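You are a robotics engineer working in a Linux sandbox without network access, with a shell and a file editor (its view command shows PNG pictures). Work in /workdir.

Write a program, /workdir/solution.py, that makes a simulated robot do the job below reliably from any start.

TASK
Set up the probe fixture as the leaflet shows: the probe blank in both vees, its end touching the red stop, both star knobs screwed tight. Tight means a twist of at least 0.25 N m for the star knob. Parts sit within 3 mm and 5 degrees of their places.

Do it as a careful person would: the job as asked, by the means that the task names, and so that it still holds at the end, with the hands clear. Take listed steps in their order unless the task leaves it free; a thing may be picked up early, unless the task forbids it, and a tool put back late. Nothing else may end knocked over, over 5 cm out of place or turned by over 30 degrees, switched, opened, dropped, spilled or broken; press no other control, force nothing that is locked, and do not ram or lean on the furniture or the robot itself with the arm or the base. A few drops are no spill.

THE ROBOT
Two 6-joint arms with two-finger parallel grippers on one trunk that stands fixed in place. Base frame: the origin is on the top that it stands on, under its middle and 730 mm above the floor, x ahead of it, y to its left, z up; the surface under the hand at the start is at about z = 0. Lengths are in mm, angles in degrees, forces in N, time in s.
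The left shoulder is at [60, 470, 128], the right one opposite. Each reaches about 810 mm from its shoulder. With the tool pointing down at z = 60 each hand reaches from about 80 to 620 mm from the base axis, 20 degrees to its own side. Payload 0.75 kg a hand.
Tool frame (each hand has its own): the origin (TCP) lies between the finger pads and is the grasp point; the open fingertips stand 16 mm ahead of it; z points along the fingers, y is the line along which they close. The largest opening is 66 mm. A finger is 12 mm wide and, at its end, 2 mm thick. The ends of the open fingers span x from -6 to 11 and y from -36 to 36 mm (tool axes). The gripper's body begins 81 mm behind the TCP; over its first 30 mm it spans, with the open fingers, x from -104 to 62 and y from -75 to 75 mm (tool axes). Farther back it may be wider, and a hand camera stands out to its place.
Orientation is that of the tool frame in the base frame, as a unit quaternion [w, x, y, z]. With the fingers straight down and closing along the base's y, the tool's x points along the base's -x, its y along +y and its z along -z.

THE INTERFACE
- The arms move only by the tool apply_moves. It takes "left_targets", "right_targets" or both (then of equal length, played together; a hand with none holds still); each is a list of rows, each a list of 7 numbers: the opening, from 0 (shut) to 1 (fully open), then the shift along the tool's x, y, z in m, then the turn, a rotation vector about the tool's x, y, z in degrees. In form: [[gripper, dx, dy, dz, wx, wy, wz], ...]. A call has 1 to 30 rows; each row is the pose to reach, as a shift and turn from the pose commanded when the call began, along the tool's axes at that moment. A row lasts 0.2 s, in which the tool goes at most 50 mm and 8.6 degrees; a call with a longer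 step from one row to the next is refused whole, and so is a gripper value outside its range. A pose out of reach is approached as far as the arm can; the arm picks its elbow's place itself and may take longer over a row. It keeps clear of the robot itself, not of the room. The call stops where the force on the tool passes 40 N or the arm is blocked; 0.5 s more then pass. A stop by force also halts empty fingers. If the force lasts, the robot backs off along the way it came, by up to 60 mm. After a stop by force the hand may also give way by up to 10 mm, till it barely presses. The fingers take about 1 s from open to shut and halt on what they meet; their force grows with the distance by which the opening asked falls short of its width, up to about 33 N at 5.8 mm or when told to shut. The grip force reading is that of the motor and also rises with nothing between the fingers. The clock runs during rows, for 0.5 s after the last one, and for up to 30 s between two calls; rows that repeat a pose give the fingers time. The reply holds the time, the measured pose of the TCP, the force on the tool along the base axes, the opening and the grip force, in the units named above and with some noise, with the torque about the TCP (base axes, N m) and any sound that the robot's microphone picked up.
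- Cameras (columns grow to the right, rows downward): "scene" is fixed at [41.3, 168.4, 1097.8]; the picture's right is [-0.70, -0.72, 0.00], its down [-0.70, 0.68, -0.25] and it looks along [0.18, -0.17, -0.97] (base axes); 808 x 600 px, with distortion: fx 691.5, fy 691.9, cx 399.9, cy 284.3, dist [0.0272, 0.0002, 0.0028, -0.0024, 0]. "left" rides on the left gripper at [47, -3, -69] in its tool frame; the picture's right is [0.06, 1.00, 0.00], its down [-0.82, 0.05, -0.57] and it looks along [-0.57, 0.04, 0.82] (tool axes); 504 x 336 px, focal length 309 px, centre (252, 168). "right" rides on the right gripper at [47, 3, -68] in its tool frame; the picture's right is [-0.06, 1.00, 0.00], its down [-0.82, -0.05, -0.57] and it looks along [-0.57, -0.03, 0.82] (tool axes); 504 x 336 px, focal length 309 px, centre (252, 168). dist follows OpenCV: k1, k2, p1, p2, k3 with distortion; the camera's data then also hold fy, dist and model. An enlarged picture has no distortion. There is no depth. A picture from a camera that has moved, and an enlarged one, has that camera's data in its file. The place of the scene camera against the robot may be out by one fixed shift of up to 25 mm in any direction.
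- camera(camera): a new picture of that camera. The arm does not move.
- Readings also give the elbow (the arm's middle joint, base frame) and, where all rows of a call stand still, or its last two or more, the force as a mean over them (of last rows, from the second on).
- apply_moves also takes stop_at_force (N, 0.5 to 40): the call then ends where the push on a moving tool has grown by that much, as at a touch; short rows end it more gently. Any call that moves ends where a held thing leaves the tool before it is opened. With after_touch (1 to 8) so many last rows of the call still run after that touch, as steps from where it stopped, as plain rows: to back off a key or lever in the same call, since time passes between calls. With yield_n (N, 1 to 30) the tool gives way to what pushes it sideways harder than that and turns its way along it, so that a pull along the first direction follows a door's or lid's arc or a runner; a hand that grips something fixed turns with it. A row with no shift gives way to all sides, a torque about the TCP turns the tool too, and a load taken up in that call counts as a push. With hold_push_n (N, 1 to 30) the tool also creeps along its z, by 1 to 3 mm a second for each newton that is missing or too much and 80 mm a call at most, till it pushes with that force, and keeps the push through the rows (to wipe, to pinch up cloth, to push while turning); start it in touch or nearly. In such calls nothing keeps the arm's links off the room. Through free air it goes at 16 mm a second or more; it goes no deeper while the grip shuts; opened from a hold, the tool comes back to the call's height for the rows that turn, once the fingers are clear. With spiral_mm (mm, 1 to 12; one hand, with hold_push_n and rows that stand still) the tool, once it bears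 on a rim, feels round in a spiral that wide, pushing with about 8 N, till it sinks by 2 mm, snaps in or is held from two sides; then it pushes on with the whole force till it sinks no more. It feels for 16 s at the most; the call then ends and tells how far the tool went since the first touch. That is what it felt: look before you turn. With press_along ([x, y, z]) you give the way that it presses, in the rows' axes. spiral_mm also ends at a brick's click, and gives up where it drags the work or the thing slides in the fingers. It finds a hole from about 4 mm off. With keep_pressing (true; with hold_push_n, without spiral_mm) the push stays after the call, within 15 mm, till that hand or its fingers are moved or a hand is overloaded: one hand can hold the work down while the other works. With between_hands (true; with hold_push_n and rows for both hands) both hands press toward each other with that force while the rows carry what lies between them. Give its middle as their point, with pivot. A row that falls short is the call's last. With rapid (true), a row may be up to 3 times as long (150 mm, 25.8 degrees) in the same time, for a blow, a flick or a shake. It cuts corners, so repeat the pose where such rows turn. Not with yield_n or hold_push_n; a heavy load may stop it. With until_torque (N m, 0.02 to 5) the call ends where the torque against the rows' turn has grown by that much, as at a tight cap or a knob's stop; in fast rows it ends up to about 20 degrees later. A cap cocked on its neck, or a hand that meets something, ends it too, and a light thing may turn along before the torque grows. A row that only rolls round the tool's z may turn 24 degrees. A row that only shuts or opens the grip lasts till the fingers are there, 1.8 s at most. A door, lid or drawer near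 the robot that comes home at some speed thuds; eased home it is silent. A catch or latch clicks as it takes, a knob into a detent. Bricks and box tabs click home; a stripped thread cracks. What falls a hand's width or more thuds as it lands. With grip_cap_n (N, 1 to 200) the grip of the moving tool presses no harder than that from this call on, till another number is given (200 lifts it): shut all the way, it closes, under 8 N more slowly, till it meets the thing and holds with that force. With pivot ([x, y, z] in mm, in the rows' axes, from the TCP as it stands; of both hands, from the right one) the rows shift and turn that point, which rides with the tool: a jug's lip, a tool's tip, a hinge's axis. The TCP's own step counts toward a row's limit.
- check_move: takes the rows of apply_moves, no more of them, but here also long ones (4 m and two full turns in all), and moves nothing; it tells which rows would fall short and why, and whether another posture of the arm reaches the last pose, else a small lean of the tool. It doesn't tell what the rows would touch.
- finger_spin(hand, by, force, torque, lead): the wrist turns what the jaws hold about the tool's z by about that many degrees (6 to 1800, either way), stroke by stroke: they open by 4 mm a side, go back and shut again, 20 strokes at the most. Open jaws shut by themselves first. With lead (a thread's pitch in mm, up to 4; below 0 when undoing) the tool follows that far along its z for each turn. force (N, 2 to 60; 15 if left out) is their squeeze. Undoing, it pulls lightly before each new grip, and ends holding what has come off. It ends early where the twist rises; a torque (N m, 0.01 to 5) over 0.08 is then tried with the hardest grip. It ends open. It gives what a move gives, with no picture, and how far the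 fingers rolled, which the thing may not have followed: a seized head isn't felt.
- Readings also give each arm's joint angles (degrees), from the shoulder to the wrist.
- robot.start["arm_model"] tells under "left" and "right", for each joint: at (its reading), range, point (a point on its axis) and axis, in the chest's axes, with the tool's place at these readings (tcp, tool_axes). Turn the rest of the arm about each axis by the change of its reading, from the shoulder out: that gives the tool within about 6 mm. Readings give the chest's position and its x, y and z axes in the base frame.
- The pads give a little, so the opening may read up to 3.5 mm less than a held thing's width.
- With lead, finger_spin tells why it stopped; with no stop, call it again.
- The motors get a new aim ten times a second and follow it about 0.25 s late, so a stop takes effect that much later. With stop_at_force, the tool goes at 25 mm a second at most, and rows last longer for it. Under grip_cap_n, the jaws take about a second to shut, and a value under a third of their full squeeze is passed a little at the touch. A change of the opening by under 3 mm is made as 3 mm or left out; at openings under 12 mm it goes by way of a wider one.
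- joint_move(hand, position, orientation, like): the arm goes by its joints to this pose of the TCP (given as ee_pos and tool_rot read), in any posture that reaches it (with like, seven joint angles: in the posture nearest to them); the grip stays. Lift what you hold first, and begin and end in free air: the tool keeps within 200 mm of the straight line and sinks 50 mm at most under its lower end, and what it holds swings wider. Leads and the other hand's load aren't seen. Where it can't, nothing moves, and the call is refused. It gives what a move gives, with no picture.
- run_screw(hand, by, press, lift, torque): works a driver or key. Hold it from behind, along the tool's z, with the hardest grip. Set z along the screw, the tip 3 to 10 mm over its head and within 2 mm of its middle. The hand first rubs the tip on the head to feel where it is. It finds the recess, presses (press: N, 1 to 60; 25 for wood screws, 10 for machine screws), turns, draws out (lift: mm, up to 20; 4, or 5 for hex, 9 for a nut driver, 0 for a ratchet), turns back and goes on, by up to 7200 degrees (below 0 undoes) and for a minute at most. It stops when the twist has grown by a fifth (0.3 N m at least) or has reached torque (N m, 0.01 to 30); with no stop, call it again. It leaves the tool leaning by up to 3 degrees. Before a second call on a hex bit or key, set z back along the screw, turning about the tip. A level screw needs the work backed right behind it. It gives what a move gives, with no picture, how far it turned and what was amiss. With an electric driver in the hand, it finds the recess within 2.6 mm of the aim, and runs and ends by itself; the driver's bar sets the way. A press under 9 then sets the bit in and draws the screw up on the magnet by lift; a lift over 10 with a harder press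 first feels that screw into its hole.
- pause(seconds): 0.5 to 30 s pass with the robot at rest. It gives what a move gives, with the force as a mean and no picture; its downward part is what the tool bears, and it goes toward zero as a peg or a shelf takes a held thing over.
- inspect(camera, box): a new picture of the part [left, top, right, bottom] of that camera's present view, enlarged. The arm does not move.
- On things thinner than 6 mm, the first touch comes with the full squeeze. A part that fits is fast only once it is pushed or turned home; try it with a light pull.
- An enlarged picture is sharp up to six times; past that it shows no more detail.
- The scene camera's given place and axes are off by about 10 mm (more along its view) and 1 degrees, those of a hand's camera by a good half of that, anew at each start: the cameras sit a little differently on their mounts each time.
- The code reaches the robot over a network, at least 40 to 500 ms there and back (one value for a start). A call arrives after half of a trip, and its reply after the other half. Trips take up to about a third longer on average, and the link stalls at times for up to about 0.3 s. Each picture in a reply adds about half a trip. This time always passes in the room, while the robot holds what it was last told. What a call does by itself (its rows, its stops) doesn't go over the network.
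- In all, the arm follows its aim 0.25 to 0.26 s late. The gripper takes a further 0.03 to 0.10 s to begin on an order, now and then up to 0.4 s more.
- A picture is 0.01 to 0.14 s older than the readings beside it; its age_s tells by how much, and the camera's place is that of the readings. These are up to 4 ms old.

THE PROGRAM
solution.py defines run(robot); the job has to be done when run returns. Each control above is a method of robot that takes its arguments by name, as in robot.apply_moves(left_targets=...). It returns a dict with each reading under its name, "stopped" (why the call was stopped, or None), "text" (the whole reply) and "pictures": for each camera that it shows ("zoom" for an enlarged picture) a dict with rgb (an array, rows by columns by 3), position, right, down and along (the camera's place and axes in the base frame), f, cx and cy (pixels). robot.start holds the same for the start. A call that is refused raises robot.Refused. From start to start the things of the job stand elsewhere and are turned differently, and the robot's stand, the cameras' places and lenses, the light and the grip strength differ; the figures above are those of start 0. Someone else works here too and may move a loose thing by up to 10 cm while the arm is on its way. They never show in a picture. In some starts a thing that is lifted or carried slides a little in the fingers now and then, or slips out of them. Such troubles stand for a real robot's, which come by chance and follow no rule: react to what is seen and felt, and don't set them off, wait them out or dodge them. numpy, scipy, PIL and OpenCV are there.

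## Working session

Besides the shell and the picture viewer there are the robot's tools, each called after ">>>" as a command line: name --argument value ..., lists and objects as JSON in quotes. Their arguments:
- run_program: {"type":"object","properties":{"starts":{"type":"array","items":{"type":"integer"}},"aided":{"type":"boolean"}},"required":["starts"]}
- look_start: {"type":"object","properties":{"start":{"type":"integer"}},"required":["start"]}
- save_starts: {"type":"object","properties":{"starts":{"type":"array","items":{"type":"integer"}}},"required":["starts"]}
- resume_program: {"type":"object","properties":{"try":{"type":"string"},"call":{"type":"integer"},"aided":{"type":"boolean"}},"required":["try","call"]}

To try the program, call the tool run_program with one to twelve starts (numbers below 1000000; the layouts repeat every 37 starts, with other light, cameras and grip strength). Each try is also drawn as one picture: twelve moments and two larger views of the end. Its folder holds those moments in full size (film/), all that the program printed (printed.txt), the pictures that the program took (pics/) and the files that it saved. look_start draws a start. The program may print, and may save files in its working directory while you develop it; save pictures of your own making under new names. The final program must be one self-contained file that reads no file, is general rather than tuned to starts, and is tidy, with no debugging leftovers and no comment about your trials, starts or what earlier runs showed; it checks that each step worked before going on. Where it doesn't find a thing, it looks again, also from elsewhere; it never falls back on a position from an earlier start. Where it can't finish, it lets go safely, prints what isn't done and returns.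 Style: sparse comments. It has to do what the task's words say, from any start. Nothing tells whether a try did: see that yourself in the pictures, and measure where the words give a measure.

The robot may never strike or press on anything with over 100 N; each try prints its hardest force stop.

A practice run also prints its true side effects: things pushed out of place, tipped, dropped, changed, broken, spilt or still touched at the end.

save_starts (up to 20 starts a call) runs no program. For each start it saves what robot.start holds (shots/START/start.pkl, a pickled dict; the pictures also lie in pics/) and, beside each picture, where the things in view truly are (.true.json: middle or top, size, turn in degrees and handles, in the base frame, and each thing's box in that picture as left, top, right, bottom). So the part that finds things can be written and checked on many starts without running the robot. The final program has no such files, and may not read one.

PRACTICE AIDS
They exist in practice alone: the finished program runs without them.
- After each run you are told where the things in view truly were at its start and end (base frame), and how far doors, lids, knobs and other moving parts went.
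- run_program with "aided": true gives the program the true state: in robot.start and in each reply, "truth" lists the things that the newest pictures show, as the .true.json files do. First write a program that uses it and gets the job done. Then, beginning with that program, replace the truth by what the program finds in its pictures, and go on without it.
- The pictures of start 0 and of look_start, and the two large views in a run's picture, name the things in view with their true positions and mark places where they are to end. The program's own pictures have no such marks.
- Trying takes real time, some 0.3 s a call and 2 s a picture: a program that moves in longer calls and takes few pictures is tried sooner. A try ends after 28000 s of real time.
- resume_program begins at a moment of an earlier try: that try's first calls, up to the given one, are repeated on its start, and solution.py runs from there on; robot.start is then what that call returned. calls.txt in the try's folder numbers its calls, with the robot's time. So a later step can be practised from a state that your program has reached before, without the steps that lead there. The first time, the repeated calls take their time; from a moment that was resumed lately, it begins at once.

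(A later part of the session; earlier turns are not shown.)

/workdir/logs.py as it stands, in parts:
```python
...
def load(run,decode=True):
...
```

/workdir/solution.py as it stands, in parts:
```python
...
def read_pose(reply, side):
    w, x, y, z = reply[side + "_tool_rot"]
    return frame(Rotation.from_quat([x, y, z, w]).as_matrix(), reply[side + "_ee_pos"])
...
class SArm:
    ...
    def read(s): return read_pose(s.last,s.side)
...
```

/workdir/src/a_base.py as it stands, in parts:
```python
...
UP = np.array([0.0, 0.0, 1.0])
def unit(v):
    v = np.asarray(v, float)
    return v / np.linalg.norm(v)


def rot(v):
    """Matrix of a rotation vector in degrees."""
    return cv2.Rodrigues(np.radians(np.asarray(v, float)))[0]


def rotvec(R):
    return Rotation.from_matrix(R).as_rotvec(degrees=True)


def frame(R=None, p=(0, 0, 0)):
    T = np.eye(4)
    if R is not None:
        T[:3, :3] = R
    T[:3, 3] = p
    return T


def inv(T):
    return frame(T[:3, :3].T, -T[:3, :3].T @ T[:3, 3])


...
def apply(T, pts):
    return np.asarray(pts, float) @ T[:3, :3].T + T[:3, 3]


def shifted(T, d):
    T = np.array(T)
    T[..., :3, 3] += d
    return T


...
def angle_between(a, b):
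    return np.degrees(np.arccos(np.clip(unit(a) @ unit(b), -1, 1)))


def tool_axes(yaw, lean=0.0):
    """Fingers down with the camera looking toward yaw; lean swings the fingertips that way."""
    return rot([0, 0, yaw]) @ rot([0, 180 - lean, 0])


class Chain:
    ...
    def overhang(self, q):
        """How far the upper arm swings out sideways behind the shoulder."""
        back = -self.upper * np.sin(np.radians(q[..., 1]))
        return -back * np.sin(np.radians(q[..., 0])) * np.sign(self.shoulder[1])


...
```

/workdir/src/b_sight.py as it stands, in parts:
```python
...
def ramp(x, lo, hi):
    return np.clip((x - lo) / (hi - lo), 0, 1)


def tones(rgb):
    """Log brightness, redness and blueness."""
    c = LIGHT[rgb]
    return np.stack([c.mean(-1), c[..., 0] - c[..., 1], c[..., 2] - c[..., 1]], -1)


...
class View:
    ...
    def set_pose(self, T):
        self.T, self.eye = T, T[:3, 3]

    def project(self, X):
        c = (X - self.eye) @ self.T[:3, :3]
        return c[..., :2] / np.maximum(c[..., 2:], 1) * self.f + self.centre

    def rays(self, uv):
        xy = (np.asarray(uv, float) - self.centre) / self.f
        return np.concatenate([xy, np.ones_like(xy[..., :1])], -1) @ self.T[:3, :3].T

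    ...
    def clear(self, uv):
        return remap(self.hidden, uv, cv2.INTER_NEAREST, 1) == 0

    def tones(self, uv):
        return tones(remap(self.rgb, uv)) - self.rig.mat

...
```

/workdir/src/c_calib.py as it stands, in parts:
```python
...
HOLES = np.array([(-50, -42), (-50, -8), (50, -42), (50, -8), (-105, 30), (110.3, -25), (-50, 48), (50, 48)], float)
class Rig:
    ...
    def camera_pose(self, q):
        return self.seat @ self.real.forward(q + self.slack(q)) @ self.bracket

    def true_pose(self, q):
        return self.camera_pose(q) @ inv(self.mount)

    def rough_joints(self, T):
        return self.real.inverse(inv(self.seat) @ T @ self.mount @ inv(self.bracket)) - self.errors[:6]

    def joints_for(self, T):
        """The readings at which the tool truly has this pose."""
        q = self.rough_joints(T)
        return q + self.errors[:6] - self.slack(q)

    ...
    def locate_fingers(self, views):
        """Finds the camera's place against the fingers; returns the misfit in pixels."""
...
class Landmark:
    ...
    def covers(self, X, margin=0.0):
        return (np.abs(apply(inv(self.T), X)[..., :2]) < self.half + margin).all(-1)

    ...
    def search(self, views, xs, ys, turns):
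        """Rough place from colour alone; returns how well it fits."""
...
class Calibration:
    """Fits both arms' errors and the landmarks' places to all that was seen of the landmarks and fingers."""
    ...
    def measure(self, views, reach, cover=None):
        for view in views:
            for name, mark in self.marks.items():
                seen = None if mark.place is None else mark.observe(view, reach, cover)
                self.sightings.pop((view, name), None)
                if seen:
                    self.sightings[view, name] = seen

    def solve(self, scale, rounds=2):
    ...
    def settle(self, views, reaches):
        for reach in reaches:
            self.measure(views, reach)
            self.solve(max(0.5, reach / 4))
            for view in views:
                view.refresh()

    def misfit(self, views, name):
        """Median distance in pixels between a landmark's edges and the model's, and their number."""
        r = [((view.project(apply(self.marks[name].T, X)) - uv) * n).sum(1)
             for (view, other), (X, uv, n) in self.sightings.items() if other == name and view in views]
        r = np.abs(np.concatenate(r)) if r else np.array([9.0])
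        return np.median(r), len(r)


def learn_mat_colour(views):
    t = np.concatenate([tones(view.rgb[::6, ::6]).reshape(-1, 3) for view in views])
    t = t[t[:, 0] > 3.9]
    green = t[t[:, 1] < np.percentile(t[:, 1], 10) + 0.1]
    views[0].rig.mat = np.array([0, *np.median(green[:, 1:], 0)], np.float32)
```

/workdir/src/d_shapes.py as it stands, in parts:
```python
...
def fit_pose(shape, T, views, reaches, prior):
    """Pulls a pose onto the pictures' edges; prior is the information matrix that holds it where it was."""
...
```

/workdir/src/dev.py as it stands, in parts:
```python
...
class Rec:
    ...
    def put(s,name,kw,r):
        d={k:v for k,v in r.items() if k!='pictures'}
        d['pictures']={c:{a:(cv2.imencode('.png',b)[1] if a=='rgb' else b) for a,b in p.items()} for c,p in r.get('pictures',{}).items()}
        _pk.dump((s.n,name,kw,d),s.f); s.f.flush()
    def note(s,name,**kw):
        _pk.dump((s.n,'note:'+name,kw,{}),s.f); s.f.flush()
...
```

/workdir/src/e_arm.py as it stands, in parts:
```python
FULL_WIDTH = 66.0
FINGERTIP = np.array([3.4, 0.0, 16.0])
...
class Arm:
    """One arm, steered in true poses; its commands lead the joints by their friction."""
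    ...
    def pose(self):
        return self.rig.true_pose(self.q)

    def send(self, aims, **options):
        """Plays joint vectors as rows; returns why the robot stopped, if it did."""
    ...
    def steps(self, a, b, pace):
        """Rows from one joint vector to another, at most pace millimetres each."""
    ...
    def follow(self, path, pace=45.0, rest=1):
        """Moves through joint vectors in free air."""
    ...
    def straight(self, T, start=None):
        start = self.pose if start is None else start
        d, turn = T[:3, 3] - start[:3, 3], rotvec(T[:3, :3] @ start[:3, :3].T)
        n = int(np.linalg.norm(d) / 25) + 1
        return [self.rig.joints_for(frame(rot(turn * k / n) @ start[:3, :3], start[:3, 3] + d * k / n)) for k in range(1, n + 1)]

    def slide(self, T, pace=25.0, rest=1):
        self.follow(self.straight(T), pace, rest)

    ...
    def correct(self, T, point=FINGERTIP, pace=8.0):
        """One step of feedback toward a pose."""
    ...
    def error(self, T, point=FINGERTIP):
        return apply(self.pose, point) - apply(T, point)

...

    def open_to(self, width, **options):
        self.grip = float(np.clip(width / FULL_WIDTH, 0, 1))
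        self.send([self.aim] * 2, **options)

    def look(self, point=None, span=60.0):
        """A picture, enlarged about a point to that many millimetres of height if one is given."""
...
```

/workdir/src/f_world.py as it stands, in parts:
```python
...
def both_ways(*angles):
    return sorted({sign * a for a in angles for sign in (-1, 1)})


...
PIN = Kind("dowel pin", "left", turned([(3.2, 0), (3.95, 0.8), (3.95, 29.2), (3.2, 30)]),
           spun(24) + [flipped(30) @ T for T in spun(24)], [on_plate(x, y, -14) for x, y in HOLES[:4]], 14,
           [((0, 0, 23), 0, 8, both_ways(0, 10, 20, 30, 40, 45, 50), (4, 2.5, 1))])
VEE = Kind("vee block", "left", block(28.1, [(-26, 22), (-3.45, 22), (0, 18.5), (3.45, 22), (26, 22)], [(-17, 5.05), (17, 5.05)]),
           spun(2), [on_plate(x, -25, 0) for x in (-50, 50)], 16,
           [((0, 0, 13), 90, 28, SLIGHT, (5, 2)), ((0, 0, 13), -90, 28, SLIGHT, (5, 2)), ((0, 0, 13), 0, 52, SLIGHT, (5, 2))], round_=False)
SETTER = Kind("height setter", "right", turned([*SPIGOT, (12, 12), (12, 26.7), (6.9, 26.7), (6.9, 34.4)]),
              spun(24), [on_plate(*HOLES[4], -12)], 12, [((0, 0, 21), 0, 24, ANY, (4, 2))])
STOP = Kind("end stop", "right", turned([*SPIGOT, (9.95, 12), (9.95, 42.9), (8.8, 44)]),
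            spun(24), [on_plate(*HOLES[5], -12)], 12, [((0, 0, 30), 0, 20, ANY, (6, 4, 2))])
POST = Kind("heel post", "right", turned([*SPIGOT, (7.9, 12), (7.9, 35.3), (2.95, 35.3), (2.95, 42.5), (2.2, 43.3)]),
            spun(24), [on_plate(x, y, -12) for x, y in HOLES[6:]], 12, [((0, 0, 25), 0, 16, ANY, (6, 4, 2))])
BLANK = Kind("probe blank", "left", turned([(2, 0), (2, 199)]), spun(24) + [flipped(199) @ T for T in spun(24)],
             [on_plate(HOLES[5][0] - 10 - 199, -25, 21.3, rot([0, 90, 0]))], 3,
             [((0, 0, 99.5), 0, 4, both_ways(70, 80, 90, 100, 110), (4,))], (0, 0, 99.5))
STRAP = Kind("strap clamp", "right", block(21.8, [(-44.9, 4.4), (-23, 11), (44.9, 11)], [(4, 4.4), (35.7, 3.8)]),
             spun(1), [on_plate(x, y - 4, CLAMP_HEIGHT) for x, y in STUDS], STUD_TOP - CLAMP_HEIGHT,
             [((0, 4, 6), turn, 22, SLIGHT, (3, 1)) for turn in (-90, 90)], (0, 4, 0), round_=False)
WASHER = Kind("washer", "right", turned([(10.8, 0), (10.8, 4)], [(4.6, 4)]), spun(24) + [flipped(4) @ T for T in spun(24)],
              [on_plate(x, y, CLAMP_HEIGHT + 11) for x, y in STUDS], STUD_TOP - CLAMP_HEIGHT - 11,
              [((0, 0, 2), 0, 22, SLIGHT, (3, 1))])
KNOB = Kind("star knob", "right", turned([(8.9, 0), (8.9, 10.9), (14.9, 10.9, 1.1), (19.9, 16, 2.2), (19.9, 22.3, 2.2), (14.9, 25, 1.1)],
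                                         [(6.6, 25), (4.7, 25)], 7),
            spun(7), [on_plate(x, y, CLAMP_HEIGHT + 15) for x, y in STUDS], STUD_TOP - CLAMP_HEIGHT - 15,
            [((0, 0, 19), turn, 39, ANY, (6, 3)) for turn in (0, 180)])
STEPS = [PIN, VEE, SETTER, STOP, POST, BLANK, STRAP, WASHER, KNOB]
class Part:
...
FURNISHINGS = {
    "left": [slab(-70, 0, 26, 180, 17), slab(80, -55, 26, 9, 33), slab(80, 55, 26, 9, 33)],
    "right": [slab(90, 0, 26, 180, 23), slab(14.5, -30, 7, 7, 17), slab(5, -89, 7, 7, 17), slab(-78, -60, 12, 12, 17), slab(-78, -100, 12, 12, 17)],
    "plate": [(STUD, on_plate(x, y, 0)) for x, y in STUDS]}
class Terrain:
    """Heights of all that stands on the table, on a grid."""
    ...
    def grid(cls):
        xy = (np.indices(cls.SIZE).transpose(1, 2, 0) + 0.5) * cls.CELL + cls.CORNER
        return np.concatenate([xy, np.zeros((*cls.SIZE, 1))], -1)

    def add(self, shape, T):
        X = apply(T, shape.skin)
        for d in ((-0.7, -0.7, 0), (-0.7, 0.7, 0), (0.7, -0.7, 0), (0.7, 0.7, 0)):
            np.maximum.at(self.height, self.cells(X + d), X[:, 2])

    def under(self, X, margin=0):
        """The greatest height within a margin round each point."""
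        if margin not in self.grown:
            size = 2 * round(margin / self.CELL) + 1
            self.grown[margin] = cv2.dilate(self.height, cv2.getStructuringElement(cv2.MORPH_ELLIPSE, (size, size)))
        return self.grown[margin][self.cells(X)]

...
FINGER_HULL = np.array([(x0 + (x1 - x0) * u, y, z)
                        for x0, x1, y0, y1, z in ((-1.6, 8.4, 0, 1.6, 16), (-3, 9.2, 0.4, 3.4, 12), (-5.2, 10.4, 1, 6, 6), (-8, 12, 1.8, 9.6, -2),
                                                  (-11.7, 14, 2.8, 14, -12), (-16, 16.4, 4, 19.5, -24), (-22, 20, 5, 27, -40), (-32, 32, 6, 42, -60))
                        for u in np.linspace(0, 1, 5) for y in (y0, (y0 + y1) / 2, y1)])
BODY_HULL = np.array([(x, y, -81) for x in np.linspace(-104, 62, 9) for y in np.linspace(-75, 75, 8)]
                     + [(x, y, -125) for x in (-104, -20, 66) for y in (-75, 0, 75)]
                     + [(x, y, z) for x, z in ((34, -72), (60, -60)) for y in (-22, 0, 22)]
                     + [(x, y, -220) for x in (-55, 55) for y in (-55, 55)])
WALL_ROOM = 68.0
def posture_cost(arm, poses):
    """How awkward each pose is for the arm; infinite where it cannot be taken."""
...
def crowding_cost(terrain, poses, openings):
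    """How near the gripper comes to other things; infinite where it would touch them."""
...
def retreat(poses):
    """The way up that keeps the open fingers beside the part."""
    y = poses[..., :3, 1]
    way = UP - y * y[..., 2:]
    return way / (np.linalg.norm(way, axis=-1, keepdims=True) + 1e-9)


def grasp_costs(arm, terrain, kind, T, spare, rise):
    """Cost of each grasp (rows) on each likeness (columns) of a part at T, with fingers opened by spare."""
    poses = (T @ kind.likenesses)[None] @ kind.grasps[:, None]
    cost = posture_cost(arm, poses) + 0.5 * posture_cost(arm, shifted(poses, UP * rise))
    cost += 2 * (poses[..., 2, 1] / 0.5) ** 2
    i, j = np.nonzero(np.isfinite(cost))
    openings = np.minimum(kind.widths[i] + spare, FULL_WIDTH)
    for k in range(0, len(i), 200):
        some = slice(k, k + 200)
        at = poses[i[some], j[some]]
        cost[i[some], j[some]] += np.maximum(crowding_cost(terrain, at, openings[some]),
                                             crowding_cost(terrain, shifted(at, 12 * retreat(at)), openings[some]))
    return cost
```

```bash
cd /workdir; python3 - <<'E'
s=open('/workdir/src/f_world.py').read()
a=s.index('def grasp_costs')
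s=s[:a]+'''def tool_costs(arm, terrain, poses, openings, rise):
    """Cost of gripper poses (rows: grasps, columns: likenesses) that are come to from so far above."""
    cost = posture_cost(arm, poses) + 0.5 * posture_cost(arm, shifted(poses, UP * rise)) + 8 * poses[..., 2, 1] ** 2
    i, j = np.nonzero(np.isfinite(cost))
    for k in range(0, len(i), 200):
        some = i[k:k + 200], j[k:k + 200]
        at, width = poses[some], np.minimum(openings[some[0]], FULL_WIDTH)
        cost[some] += np.maximum(crowding_cost(terrain, at, width), crowding_cost(terrain, shifted(at, 12 * retreat(at)), width))
    return cost


def raised(arm, T, level):
    """The pose with the fingertips lifted to a level, drawn in if that is out of reach."""
    T = shifted(T, UP * max(0, level - apply(T, FINGERTIP)[2]))
    inward = unit((arm.chain.shoulder - T[:3, 3]) * [1, 1, 0])
    while arm.rig.rough_joints(T)[2] - arm.chain.crook < 14:
        T = shifted(T, 4 * inward)
    return T


def route(arm, terrain, T, load):
    """Joint vectors that lead over everything to T; load holds the points of what is carried, in tool axes."""
    half = FINGER_HULL[::7] + [0, arm.width / 2, 0]
    hull = np.vstack([half, half * [1, -1, 1], BODY_HULL, load])
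    start = arm.pose
    for level, detour in ((0, False), (100, False), (125, False), (150, False), (190, False), (150, True)):
        a, b = raised(arm, start, level), raised(arm, T, level)
        stops = [arm.rig.joints_for(a), arm.rig.joints_for(b)]
        if detour:
            stops.insert(1, np.r_[(stops[0][0] + stops[1][0]) / 2, -8, 98, 0, 90, (stops[0][5] + stops[1][5]) / 2])
        line = np.concatenate([np.linspace(p, q, 14) for p, q in zip(stops, stops[1:])])
        X = np.array([apply(arm.rig.true_pose(q), hull) for q in line])
        if detour or (X[..., 2] - terrain.under(X, 14)).min() > 16 and arm.chain.overhang(line).max() < WALL_ROOM + 3:
            up = arm.straight(a) if np.linalg.norm(a - start) > 3 else []
            down = arm.straight(T, b) if np.linalg.norm(b - T) > 0.1 else []
            return up + stops[1:] + down


SIGHT_LINE = unit([-0.36, 0, 0.93])


def viewpoints(arm, terrain, point, distance, count):
    """Tool poses that show a point from well separated sides."""
    axes = np.array([tool_axes(yaw, lean) for yaw in range(0, 360, 15) for lean in (-30, -15, -5, 10, 25, 40)])
    poses = np.tile(np.eye(4), (len(axes), 1, 1))
    poses[:, :3, :3], rays = axes, axes @ SIGHT_LINE
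    poses[:, :3, 3] = point - rays * distance - axes @ arm.rig.mount[:3, 3]
    cost = 0.4 * posture_cost(arm, poses) + crowding_cost(terrain, shifted(poses, -22 * UP), np.full(len(poses), FULL_WIDTH))
    P = point - rays * np.arange(25, 90, 4)[:, None, None]
    cost += 3 * (P[..., 2] < terrain.under(P, 6)).any(0) + ((rays[:, 2] + 0.88) / 0.14) ** 2 * 0.3
    q, last, chosen = arm.rig.rough_joints(poses), arm.q, []
    for _ in range(count):
        total = cost + np.abs(q - last).max(1) / 200
        k = total.argmin()
        if not np.isfinite(total[k]):
            break
        chosen.append(poses[k])
        last = q[k]
        cost = cost + 5 * ramp(np.degrees(np.arccos(np.clip(rays @ rays[k], -1, 1))), 42, 0)
    return chosen
'''
s=s.replace("both_ways(0, 10, 20, 30, 40, 45, 50), (4, 2.5, 1))","both_ways(0, 10, 20, 30, 40, 45, 50), (4, 2, 0, -0.7))")
open('/workdir/src/f_world.py','w').write(s)
s=open('/workdir/src/e_arm.py').read()
s=s.replace('''    def open_to(self''','''    def advance(self, d, pace=4.0, **options):
        """Shifts the command by d, whatever the tool meets."""
        change = self.rig.joints_for(shifted(self.pose, d)) - self.rig.joints_for(self.pose)
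        way = np.where(np.abs(change) > self.CLOSE_ENOUGH / 3, np.sign(change), self.way)
        rows = self.steps(self.aim, self.aim + change + 0.8 * (way - self.way) * self.BAND, pace)
        self.way = way
        return self.send(rows + rows[-1:], **options)

    def open_to(self''')
open('/workdir/src/e_arm.py','w').write(s)
E
cat > src/x_exp3.py <<'E'


SURVEY=[(260,300,90,-10),(460,340,60,-10),(140,140,0,-10),(260,60,0,-10),(220,220,-90,-10),(420,220,-90,-10),(480,380,-120,-10),(330,470,-120,-10),(340,140,-175,-10),(340,380,-175,-25)]
def spread(*s): return np.diag(np.array(s,float)**-2)
class Job:
    def __init__(s,robot):
        s.robot=robot; s.arms={h:Arm(robot,h) for h in ('left','right')}
        s.cal=Calibration({h:a.rig for h,a in s.arms.items()}); s.parts=[]; s.views=[]
        s.logf=open('log.txt','w')
    def log(s,*a):
        print('%d|%.0f'%(s.robot.n,max(x.reply['time_s'] for x in s.arms.values())),*a,file=s.logf,flush=True)
    def terrain(s,without=None):
        t=Terrain(); G=t.grid()
        t.height[:]=np.where(abs(G[...,1]-8)<235,np.clip((G[...,0]-510)*1.38,0,270),0)
        for name,m in s.cal.marks.items():
            if m.place is None: continue
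            t.height[m.covers(G)]=m.top
            for sh,T in FURNISHINGS[name]: t.add(sh,m.T@T)
        for a in s.arms.values():
            r=np.linalg.norm((G-a.chain.shoulder)[...,:2],axis=-1); t.height[r<100]=20; t.height[r<62]=130
        t.height[np.linalg.norm(G[...,:2],axis=-1)<50]=500
        for p in s.parts:
            if p is not without: t.add(p.kind.shape,p.T)
        return t
    def travel(s,arm,T,terrain,load=np.zeros((0,3)),rest=2):
        arm.follow(route(arm,terrain,T,load),rest=rest)
    def park(s,arm):
        sg=np.sign(arm.chain.shoulder[1]); arm.grip=1; s.travel(arm,frame(tool_axes(0),[330,420*sg,200]),s.terrain(),rest=0)
    def survey(s):
        t=s.terrain()
        for a in s.arms.values(): s.park(a)
        for h,a in s.arms.items():
            sg=np.sign(a.chain.shoulder[1]); V=[]
            for x,y,yaw,lean in SURVEY:
                T=frame(tool_axes(yaw*sg,lean),[x,y*sg,200])
                if not np.isfinite(posture_cost(a,T)): s.log('skip',x,y); continue
                s.travel(a,T,t); V.append(a.look())
            learn_mat_colour(V)
            s.cal.marks[h].search(V,(230,470),sorted((sg*150,sg*450)),range(-24,25,3)); s.cal.settle(V,(40,25,14,8,4)); s.views+=V
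            s.park(a)
        V=s.views; P=s.cal.marks['plate']; P.search(V,(150,470),(-170,220),range(0,180,4)); s.cal.settle(V,(20,10,6))
        d=[]
        for k in range(2):
            P.place[2]+=180; X=apply(P.T,np.c_[HOLES,np.full(8,20)])
            d.append(np.mean(np.concatenate([(v.tones(v.project(X))[:,0])[v.clear(v.project(X))] for v in V])))
        if d[0]<d[1]: P.place[2]+=180
        s.cal.settle(V,(4,3,2)); t=s.terrain()
        for h,a in s.arms.items():
            W=[]
            for T in viewpoints(a,t,apply(P.T,[0,0,20]),190,3): s.travel(a,T,t); W.append(a.look())
            for T in viewpoints(a,t,apply(s.cal.marks[h].T,[-70,-70*np.sign(a.chain.shoulder[1]),9]),150,2): s.travel(a,T,t); W.append(a.look())
            s.cal.settle(W,(5,3,2)); s.views+=W
            F=[W[-1]]
            for w in (36,10): a.open_to(w); a.send([a.aim]); F.append(a.look())
            F.append(a.look(apply(a.pose,FINGERTIP),30))
            s.log('fingers',a.rig.locate_fingers(F)); s.park(a)
        s.log('misfit',[s.cal.misfit(s.views,n) for n in s.cal.marks],P.place)
    def refit(s,part,reaches=(2,1.2,.8,.6)):
        T=fit_pose(part.kind.shape,part.T,part.views[-4:],reaches,spread(.1,.1,10,3,3,1) if part.level and part.kind is not BLANK else spread(5,5,5,3,3,3))
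        s.log('  refit',part.kind.name,T[:3,3]-part.T[:3,3],T[:3,3]); part.T=T
        s.robot.note('fit',kind=part.kind.name,T=T,cam=part.views[-1].T)
    def inhand(s,arm,part,H):
        v=arm.look(apply(arm.pose@H,part.kind.shape.centre),min(2.2*part.kind.shape.radius,90)); v.set_pose(arm.rig.mount)
        H2=fit_pose(part.kind.shape,H,[v],(2,1.2,.8,.5),spread(1,2,1,1.5,.5,1.5))
        c=part.kind.point; s.log('  inhand',apply(H2,c)-apply(H,c),rotvec(H2[:3,:3]@H[:3,:3].T),'w',arm.width)
        s.robot.note('fit',kind=part.kind.name,T=H2,T0=H,cam=arm.rig.mount); return H2
    def state(s,arm,tool,point,tag):
        r=arm.reply; s.log('   ',tag,arm.error(tool,point),rotvec(arm.pose[:3,:3]@tool[:3,:3].T),'F',r[arm.side+'_ft_force'],'lag',arm.q-arm.aim,'w',arm.width,r['stopped'] or '')
    def install(s,part,seat,offset=0,method='plain'):
        kind=part.kind; arm=s.arms[kind.side]; full=s.terrain()
        for T in viewpoints(arm,full,part.centre,160,2):
            arm.grip=1; s.travel(arm,T,full); part.views.append(arm.look(part.centre,2*kind.shape.radius+30))
        s.refit(part,(5,4,3,2,1.2,.8,.6))
        t=s.terrain(part); goal=s.cal.marks['plate'].T@seat
        take=tool_costs(arm,t,(part.T@kind.likenesses)[None]@kind.grasps[:,None],kind.widths+14,45)
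        put=tool_costs(arm,t,(goal@kind.likenesses)[None]@kind.grasps[:,None],kind.widths+8,kind.entry+20)
        total=take.min(1)+put.min(1)+kind.flaws; g=total.argmin(); G=kind.grasps[g]
        s.log(kind.name,'cost',total[g],'lean',angle_between(G[:3,2],-UP),method,offset)
        if not np.isfinite(total[g]): return
        part.T=part.T@kind.likenesses[take[g].argmin()]
        arm.grip=min(1,(kind.widths[g]+14)/66)
        tool=part.T@G; s.travel(arm,shifted(tool,retreat(tool)*45),full)
        part.views.append(arm.look(part.centre,2*kind.shape.radius+16)); s.refit(part); tool=part.T@G
        arm.slide(shifted(tool,retreat(tool)*22)); s.state(arm,shifted(tool,retreat(tool)*22),FINGERTIP,'22')
        arm.correct(shifted(tool,retreat(tool)*14)); arm.correct(shifted(tool,retreat(tool)*6)); arm.settle(tool,across=.5,height=.6); s.state(arm,tool,FINGERTIP,'grasp')
        part.views.append(arm.look(part.centre,2*kind.shape.radius+16)); s.refit(part)
        arm.open_to(0); s.state(arm,tool,FINGERTIP,'shut')
        H=inv(arm.pose)@part.T; H[1,3]-=apply(H,apply(G,FINGERTIP-[0,0,4]))[1]
        H=s.inhand(arm,part,H)
        arm.slide(shifted(arm.pose,UP*45),rest=2); H=s.inhand(arm,part,H)
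        put=tool_costs(arm,t,(goal@kind.likenesses@inv(H))[None],kind.widths[g:g+1]+8,kind.entry+20)[0]; Lk=kind.likenesses[put.argmin()]
        tool=goal@Lk@inv(H)
        s.travel(arm,shifted(tool,UP*(kind.entry+20)),t,apply(H,kind.shape.skin[::17]))
        v=arm.look(); s.views.append(v); s.cal.measure([v],2,t.hides); s.cal.solve(.5,1); s.log('  misfit',s.cal.misfit([v],'plate'))
        H=s.inhand(arm,part,H)
        goal=s.cal.marks['plate'].T@seat; tool=shifted(goal@Lk@inv(H),[offset,0,0]); point=apply(H,kind.point)
        arm.correct(shifted(tool,UP*(kind.entry+12)),point); arm.correct(shifted(tool,UP*(kind.entry+7)),point)
        ok=arm.settle(shifted(tool,UP*(kind.entry+3)),point,across=.25); s.state(arm,tool,point,'hover %s'%ok)
        arm.look(apply(arm.pose,point),40); s.robot.note('fit',kind=kind.name,T=arm.pose@H,cam=arm.rig.camera_pose(arm.q),plate=s.cal.marks['plate'].T)
        if kind is KNOB:
            for k in range(3): arm.advance(-UP*3); s.state(arm,tool,point,'down')
            for k in range(6):
                r=s.robot.finger_spin(hand=arm.side,by=1800,lead=1.25,torque=.4); arm.take(r); arm.aim=arm.q; arm.grip=arm.width/66
                s.state(arm,tool,point,'spin'); s.log([l for l in r['text'].split('\n') if not l.startswith(('left_','right_','chest'))])
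                arm.look(apply(arm.pose,point),60)
                if r['stopped']: break
        elif method=='plain':
            left=kind.entry+3+6
            while left>0:
                d=min(left,4 if kind.entry<20 else 6); left-=d
                st=arm.advance(-UP*d); s.state(arm,tool,point,'down')
                if st: break
        elif method=='touch':
            arm.advance(-UP*(kind.entry+12),pace=2,stop_at_force=8); s.state(arm,tool,point,'touch')
        elif method=='spiral':
            arm.advance(-UP*3); s.state(arm,tool,point,'down')
            r=s.robot.apply_moves(**{arm.side+'_targets':[[arm.grip,0,0,0,0,0,0]]*10},hold_push_n=12,spiral_mm=4,press_along=(arm.pose[:3,:3].T@-UP).tolist())
            arm.take(r); arm.aim=arm.q; s.state(arm,tool,point,'spiral'); s.log([l for l in r['text'].split('\n') if not l.startswith(('left_','right_','chest'))])
        if kind is not KNOB:
            s.inhand(arm,part,H)
            arm.open_to(kind.widths[g]+8); s.state(arm,tool,point,'open')
        arm.slide(shifted(arm.pose,UP*50),rest=2)
        part.T=goal@Lk; part.views=[arm.look(part.centre,2*kind.shape.radius+20)]; s.refit(part); part.seat=seat
def run(robot):
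    np.set_printoptions(suppress=True,linewidth=220,precision=2)
    robot=Rec(robot); J=Job(robot); J.survey()
    truth=robot.truth; pl=[t for t in truth.values() if t['name']=='tooling plate'][0]
    G=J.cal.marks['plate'].T@inv(frame(rot([0,0,pl['yaw']]),[*pl['centre'][:2],0]))
    N={'dowel pin':PIN,'heel post':POST,'end stop':STOP,'height setter':SETTER,'thick washer':WASHER,'dowelled vee block':VEE,'strap clamp':STRAP,'star knob':KNOB,'probe blank':BLANK}
    for t in truth.values():
        k=N.get(t['name'])
        if k is None: continue
        R=G[:3,:3]@rot([0,0,t['yaw']])@rot([0,90 if k is BLANK else t['tilt'],0])
        J.parts.append(Part(k,frame(R,apply(G,t['centre'])-R@k.shape.centre),t['tilt']==0))
    last=None
    for kind in STEPS:
        if last and last!=kind.side: J.park(J.arms[last])
        last=kind.side
        for i,(p,seat) in enumerate(zip([p for p in J.parts if p.kind is kind and p.level],kind.seats)):
            o,m=0,'plain'
            if kind is PIN: o,m=[(0,'plain'),(1,'plain'),(2.5,'spiral'),(0,'touch')][i]
            J.install(p,seat,o,m)
    J.park(J.arms[last])
E
python3 - <<'E'
s=open('/workdir/src/dev.py').read()
s=s.replace("s.n=0\n","s.n=0; s.truth={}\n").replace("        d={k:v for k,v in r.items() if k!='pictures'}\n","        for t in r.get('truth',[]) if s.n<70 else []: s.truth[t['name'],tuple(t['centre'])]=t\n        d={k:v for k,v in r.items() if k!='pictures'}\n")
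open('/workdir/src/dev.py','w').write(s)
E
cat src/a_base.py src/b_sight.py src/c_calib.py src/d_shapes.py src/e_arm.py src/f_world.py src/dev.py src/x_exp3.py > solution.py
python3 - <<'E'
import json,glob
for st in range(37):
    seen={}
    for f in glob.glob(f'/workdir/shots/{st}/pics/*.true.json'):
        for t in json.load(open(f))['things']: seen[(t['name'],tuple(t['centre']))]=t
    print(st,[(t['name'].split()[-1],t['tilt']) for t in seen.values() if t.get('tilt',0)],end='; ')
import time;t=time.time();exec(open('/workdir/solution.py').read());print(time.time()-t,[(k.name,len(k.grasps),len(k.shape.mid),len(k.shape.skin)) for k in STEPS])
E
```

```text
0 [('pin', 90), ('stop', 90)]; 1 [('block', 14), ('block', 14), ('knob', 180)]; 2 [('block', 16), ('stop', 96)]; 3 [('pin', 90), ('block', 16), ('stop', 90)]; 4 [('block', 15), ('stop', 180)]; 5 [('post', 90)]; 6 [('block', 30)]; 7 []; 8 [('block', 14)]; 9 [('post', 124)]; 10 [('block', 22), ('clamp', 12), ('stop', 90), ('setter', 90)]; 11 [('clamp', 12), ('post', 90), ('stop', 90)]; 12 [('block', 18), ('post', 103), ('clamp', 9)]; 13 [('clamp', 10)]; 14 [('post', 90), ('stop', 180)]; 15 [('pin', 90), ('block', 16)]; 16 [('post', 90), ('post', 90), ('clamp', 10), ('setter', 180)]; 17 [('clamp', 28)]; 18 []; 19 [('setter', 90)]; 20 [('pin', 90), ('clamp', 10), ('knob', 45)]; 21 [('setter', 90)]; 22 [('pin', 90), ('post', 103), ('stop', 96)]; 23 [('block', 17)]; 24 [('post', 90)]; 25 []; 26 []; 27 [('pin', 90), ('block', 15)]; 28 [('clamp', 9), ('knob', 90)]; 29 [('block', 16)]; 30 [('post', 103)]; 31 [('block', 16), ('stop', 96)]; 32 [('setter', 180)]; 33 [('block', 18), ('post', 90), ('stop', 90)]; 34 [('block', 18), ('clamp', 38), ('setter', 90)]; 35 []; 36 [('block', 35)]; 1.7370293140411377 [('dowel pin', 52,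 448, 448), ('vee block', 54, 222, 1152), ('height setter', 70, 560, 644), ('end stop', 105, 644, 672), ('heel post', 105, 700, 672), ('probe blank', 10, 1932, 1932), ('strap clamp', 36, 220, 960), ('washer', 18, 132, 280), ('star knob', 140, 1160, 1232)]
```

```bash
cd /workdir; cat > t1.py <<'E'
import pickle
exec(open('/workdir/solution.py').read())
np.set_printoptions(suppress=True,linewidth=220,precision=2)
class Fake:
    n=0
    def __init__(s,st): s.start=pickle.load(open(f'/workdir/shots/{st}/start.pkl','rb')); s.T={h:read_pose(s.start,h) for h in('left','right')}
    def apply_moves(s,**kw):
        r=dict(s.start); r['stopped']=None; s.n+=1
        for h in s.T:
            if h+'_targets' in kw:
                rows=kw[h+'_targets']; P=[np.eye(4)]+[frame(rot(x[4:]),np.array(x[1:4])*1000) for x in rows]
                for a,b in zip(P,P[1:]): D=inv(a)@b; assert np.linalg.norm(D[:3,3])<50 and np.linalg.norm(rotvec(D[:3,:3]))<8.6
                s.T[h]=s.T[h]@P[-1]; s.rows=len(rows)
            x,y,z,w=Rotation.from_matrix(s.T[h][:3,:3]).as_quat(); r[h+'_tool_rot']=[w,x,y,z]; r[h+'_ee_pos']=s.T[h][:3,3]
        return r
import os; os.chdir('tmp')
R=Fake(26); J=Job(R); J.cal.marks['plate'].place=np.array([334,36,159.]); J.cal.marks['left'].place=np.array([365,315,0.]); J.cal.marks['right'].place=np.array([365,-305,0.])
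t0=time.time(); t=J.terrain(); print('terrain',time.time()-t0)
for h,a in J.arms.items():
    J.park(a); sg=np.sign(a.chain.shoulder[1])
    for x,y,yaw,lean in SURVEY:
        T=frame(tool_axes(yaw*sg,lean),[x,y*sg,200]); c=posture_cost(a,T)
        if np.isfinite(c): J.travel(a,T,t)
        print(h,x,y,c,R.rows,a.error(T))
    t0=time.time()
    for T in viewpoints(a,t,np.array([334,36,20.]),190,3)+viewpoints(a,t,np.array([300,380*sg,20.]),160,2): J.travel(a,T,t); print(T[:3,3],T[:3,:3]@SIGHT_LINE,a.q,R.rows)
    print(time.time()-t0)
for k in STEPS:
    t0=time.time(); goal=J.cal.marks['plate'].T@k.seats[0]
    c=tool_costs(J.arms[k.side],t,(goal@k.likenesses)[None]@k.grasps[:,None],k.widths+8,k.entry+20); print(k.name,c.min(),np.isfinite(c).sum(),time.time()-t0)
E
python3 t1.py 2>&1 | tail -45
```

```text
terrain 0.19571900367736816
left 260 300 1.0611510708225989 13 [-1.33 -1.53 -0.  ]
left 460 340 0.14481686684125103 8 [ 3.5   2.5  -5.07]
left 140 140 0.14178960811930952 12 [-0.36  3.46  2.44]
left 260 60 0.13441241321687397 6 [ 1.4  -1.93 -5.39]
left 220 220 0.11641840291060249 14 [-0.41  3.11  2.39]
left 420 220 0.1282040216936468 7 [ 3.63  1.33 -5.54]
left 480 380 0.17716874366379737 6 [-2.61  0.74  5.17]
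left 330 470 0.18930360209741084 6 [-0.45 -3.25 -0.56]
left 340 140 0.2019870753881874 11 [ 1.78 -2.41 -4.75]
left 340 380 1.5268110412818965 9 [-2.28  3.3   1.6 ]
[367.92  65.49 129.07] [-0.37 -0.37 -0.86] [-49.25  32.58  63.18 -10.93  84.76  86.74] 11
[304.51  69.92 129.07] [ 0.37 -0.37 -0.86] [-59.63  15.48  88.01   3.64  65.76 -15.51] 14
[300.08   6.51 129.07] [ 0.37  0.37 -0.86] [ -66.16   39.96   50.39    9.34   94.35 -110.86] 14
[322.94 398.51 103.4 ] [-0.37 -0.37 -0.86] [ -8.84  -8.43 124.32  -9.54  69.1  129.58] 25
[281.49 402.94 103.4 ] [ 0.37 -0.37 -0.86] [-12.62 -24.65 139.34  -5.54  57.04  35.5 ] 13
0.23967432975769043
right 260 300 1.06042578017542 13 [-1.33  1.53 -0.  ]
right 460 340 0.1448142265705641 8 [ 3.5  -2.5  -5.07]
right 140 140 0.1417864916328634 12 [-0.36 -3.46  2.44]
right 260 60 0.13441060209777017 6 [ 1.4   1.94 -5.39]
right 220 220 0.11641767746811002 14 [-0.41 -3.11  2.39]
right 420 220 0.12820260844367812 7 [ 3.63 -1.33 -5.54]
right 480 380 0.1771647545657647 6 [-2.61 -0.74  5.17]
right 330 470 0.18929666925744248 6 [-0.45  3.25 -0.56]
right 340 140 0.20198278988292834 11 [ 1.78  2.41 -4.75]
right 340 380 1.5270784932826706 9 [-2.28 -3.3   1.61]
[356.54   2.92 122.37] [-0.26  0.45 -0.86] [ 55.1   42.75  46.66   9.99  87.52 -65.07] 13
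[300.92  13.46 122.37] [ 0.45  0.26 -0.86] [65.65 31.5  63.54 -6.87 75.77 36.64] 14
[331.02  28.91 129.64] [-0.   -0.11 -0.99] [ 58.33  37.06  56.1    8.9   74.48 147.49] 17
[ 319.36 -395.14   96.7 ] [-0.37  0.37 -0.86] [  10.05   -8.33  125.66    7.91   68.27 -129.09] 30
[ 284.86 -399.36   96.7 ] [ 0.37  0.37 -0.86] [ 13.4  -23.06 139.58   6.45  55.15 -34.9 ] 13
0.23168373107910156
dowel pin 1.7140948750870394e-07 594 0.10570549964904785
vee block 0.031828979799001345 52 0.011376142501831055
height setter 0.10672420838175571 233 0.05928540229797363
end stop 0.1667982198565634 247 0.0513150691986084
heel post 2.3531991607372208e-05 352 0.1063985824584961
probe blank 0.011000188713827023 106 0.020903825759887695
strap clamp 0.16850259932105563 18 0.005139350891113281
washer 0.1667295520198803 221 0.03669285774230957
star knob 0.16666711269205903 158 0.0338587760925293
```

>>> run_program --starts '[26,18]' --aided true

```text
start 26: the program crashed; ended at 153 s after 102 calls; force stops 1, the hardest at 55 N; side effects: cr black hose is still touched; picture: runs/008_start26/film.png
truly, at the start (base frame, mm): tooling plate middle [334.0, 36.0, 37.0], turned 159.0 degrees; dowel pin middle [164.0, 380.0, 15.0], turned 24.0 degrees; dowel pin middle [338.0, 408.0, 24.0], turned 110.0 degrees; dowel pin middle [300.0, 180.0, 15.0], turned 135.0 degrees; dowel pin middle [328.0, 265.0, 24.0], turned -49.0 degrees; dowelled vee block middle [486.0, 331.0, 20.0], turned -150.0 degrees; heel post middle [477.0, -201.0, 31.0], turned 173.0 degrees; strap clamp middle [311.0, -208.0, 15.0], turned 110.0 degrees; thick washer middle [285.0, -365.0, 19.0], turned -91.0 degrees; dowelled vee block middle [480.0, 235.0, 20.0], turned 17.0 degrees; heel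 post middle [500.0, -425.0, 22.0], turned -177.0 degrees; strap clamp middle [337.0, -271.0, 15.0], turned -91.0 degrees; thick washer middle [284.0, -405.0, 19.0], turned -91.0 degrees; end stop middle [321.0, -320.0, 31.0], turned -68.0 degrees; height setter middle [406.0, -212.0, 26.0], turned -22.0 degrees; probe blank middle [445.0, 315.0, 31.0], turned -90.0 degrees
truly, at the end (base frame, mm): tooling plate middle [334.0, 36.0, 37.0], turned 159.0 degrees; dowel pin middle [164.0, 380.0, 15.0], turned 24.0 degrees; dowel pin middle [338.0, 408.0, 24.0], turned 110.0 degrees; dowel pin middle [300.0, 180.0, 15.0], turned 135.0 degrees; dowel pin middle [328.0, 265.0, 24.0], turned -49.0 degrees; dowelled vee block middle [486.0, 331.0, 20.0], turned -150.0 degrees; heel post middle [477.0, -201.0, 31.0], turned 173.0 degrees; strap clamp middle [311.0, -208.0, 15.0], turned 110.0 degrees; thick washer middle [285.0, -365.0, 19.0], turned -91.0 degrees; dowelled vee block middle [480.0, 235.0, 20.0], turned 17.0 degrees; heel post middle [500.0, -425.0, 22.0], turned -177.0 degrees; strap clamp middle [337.0, -271.0, 15.0], turned -91.0 degrees; thick washer middle [284.0, -405.0, 19.0], turned -91.0 degrees; end stop middle [321.0, -320.0, 31.0], turned -68.0 degrees; height setter middle [406.0, -212.0, 26.0], turned -22.0 degrees; probe blank middle [445.0, 315.0, 31.0], turned -90.0 degrees
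Traceback (most recent call last):
  File "solution.py", line 1179, in run
    J.install(p,seat,o,m)
    ~~~~~~~~~^^^^^^^^^^^^
  File "solution.py", line 1130, in install
    s.travel(arm,shifted(tool,UP*(kind.entry+20)),t,apply(H,kind.shape.skin[::17]))
    ~~~~~~~~^^^^^^^^^^^^^^^^^^^^^^^^^^^^^^^^^^^^^^^^^^^^^^^^^^^^^^^^^^^^^^^^^^^^^^^
  File "solution.py", line 1063, in travel
    arm.follow(route(arm,terrain,T,load),rest=rest)
    ~~~~~~~~~~^^^^^^^^^^^^^^^^^^^^^^^^^^^^^^^^^^^^^
  File "solution.py", line 736, in follow
    raise Blocked(stopped)
<run_path>.Blocked: stopped in row 9 (left hand): the force on the tool passed its limit at 55 N (the readings are from after the stop); the commanded pose is now the measured one

start 18: the program ran to its end; ended at 1112 s after 769 calls; force stops 0; side effects: none; picture: runs/008_start18/film.png
truly, at the start (base frame, mm): tooling plate middle [320.0, -17.0, 37.0], turned 60.0 degrees; dowel pin middle [219.0, 418.0, 24.0], turned 127.0 degrees; dowel pin middle [245.0, 328.0, 24.0], turned -91.0 degrees; dowel pin middle [263.0, 195.0, 24.0], turned 147.0 degrees; dowelled vee block middle [302.0, 373.0, 20.0], turned 79.0 degrees; heel post middle [420.0, -191.0, 31.0], turned -6.0 degrees; strap clamp middle [272.0, -201.0, 15.0], turned 81.0 degrees; thick washer middle [244.0, -374.0, 19.0], turned -89.0 degrees; dowelled vee block middle [440.0, 290.0, 20.0], turned -49.0 degrees; heel post middle [373.0, -213.0, 31.0], turned -10.0 degrees; strap clamp middle [222.0, -263.0, 15.0], turned 84.0 degrees; thick washer middle [245.0, -414.0, 19.0], turned -89.0 degrees; end stop middle [438.0, -254.0, 31.0], turned -36.0 degrees; height setter middle [400.0, -430.0, 26.0], turned 102.0 degrees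; probe blank middle [395.0, 301.0, 31.0], turned -91.0 degrees; star knob middle [337.0, -343.0, 22.0], turned -89.0 degrees
truly, at the end (base frame, mm): tooling plate middle [320.0, -17.0, 37.0], turned 59.0 degrees; dowel pin middle [351.0, -84.0, 26.0], turned 124.0 degrees; dowel pin middle [382.0, 4.0, 23.0], turned -155.0 degrees; dowelled vee block middle [324.0, -86.0, 38.0], turned -128.0 degrees; heel post middle [254.0, -36.0, 32.0], turned 72.0 degrees; strap clamp middle [283.0, -54.0, 56.0], turned 60.0 degrees; thick washer middle [280.0, -51.0, 63.0], turned 144.0 degrees; dowelled vee block middle [367.0, 13.0, 33.0], turned -122.0 degrees; heel post middle [304.0, 50.0, 32.0], turned -40.0 degrees; strap clamp middle [222.0, -264.0, 15.0], turned 84.0 degrees; thick washer middle [331.0, 35.0, 24.0], turned -76.0 degrees; end stop middle [398.0, 65.0, 32.0], turned -18.0 degrees; height setter middle [220.0, -174.0, 12.0], turned 140.0 degrees; probe blank middle [352.0, -35.0, 50.0], turned -117.0 degrees; star knob middle [280.0, -51.0, 78.0], turned 10.0 degrees; star knob middle [331.0, 34.0, 80.0], turned -106.0 degrees
```

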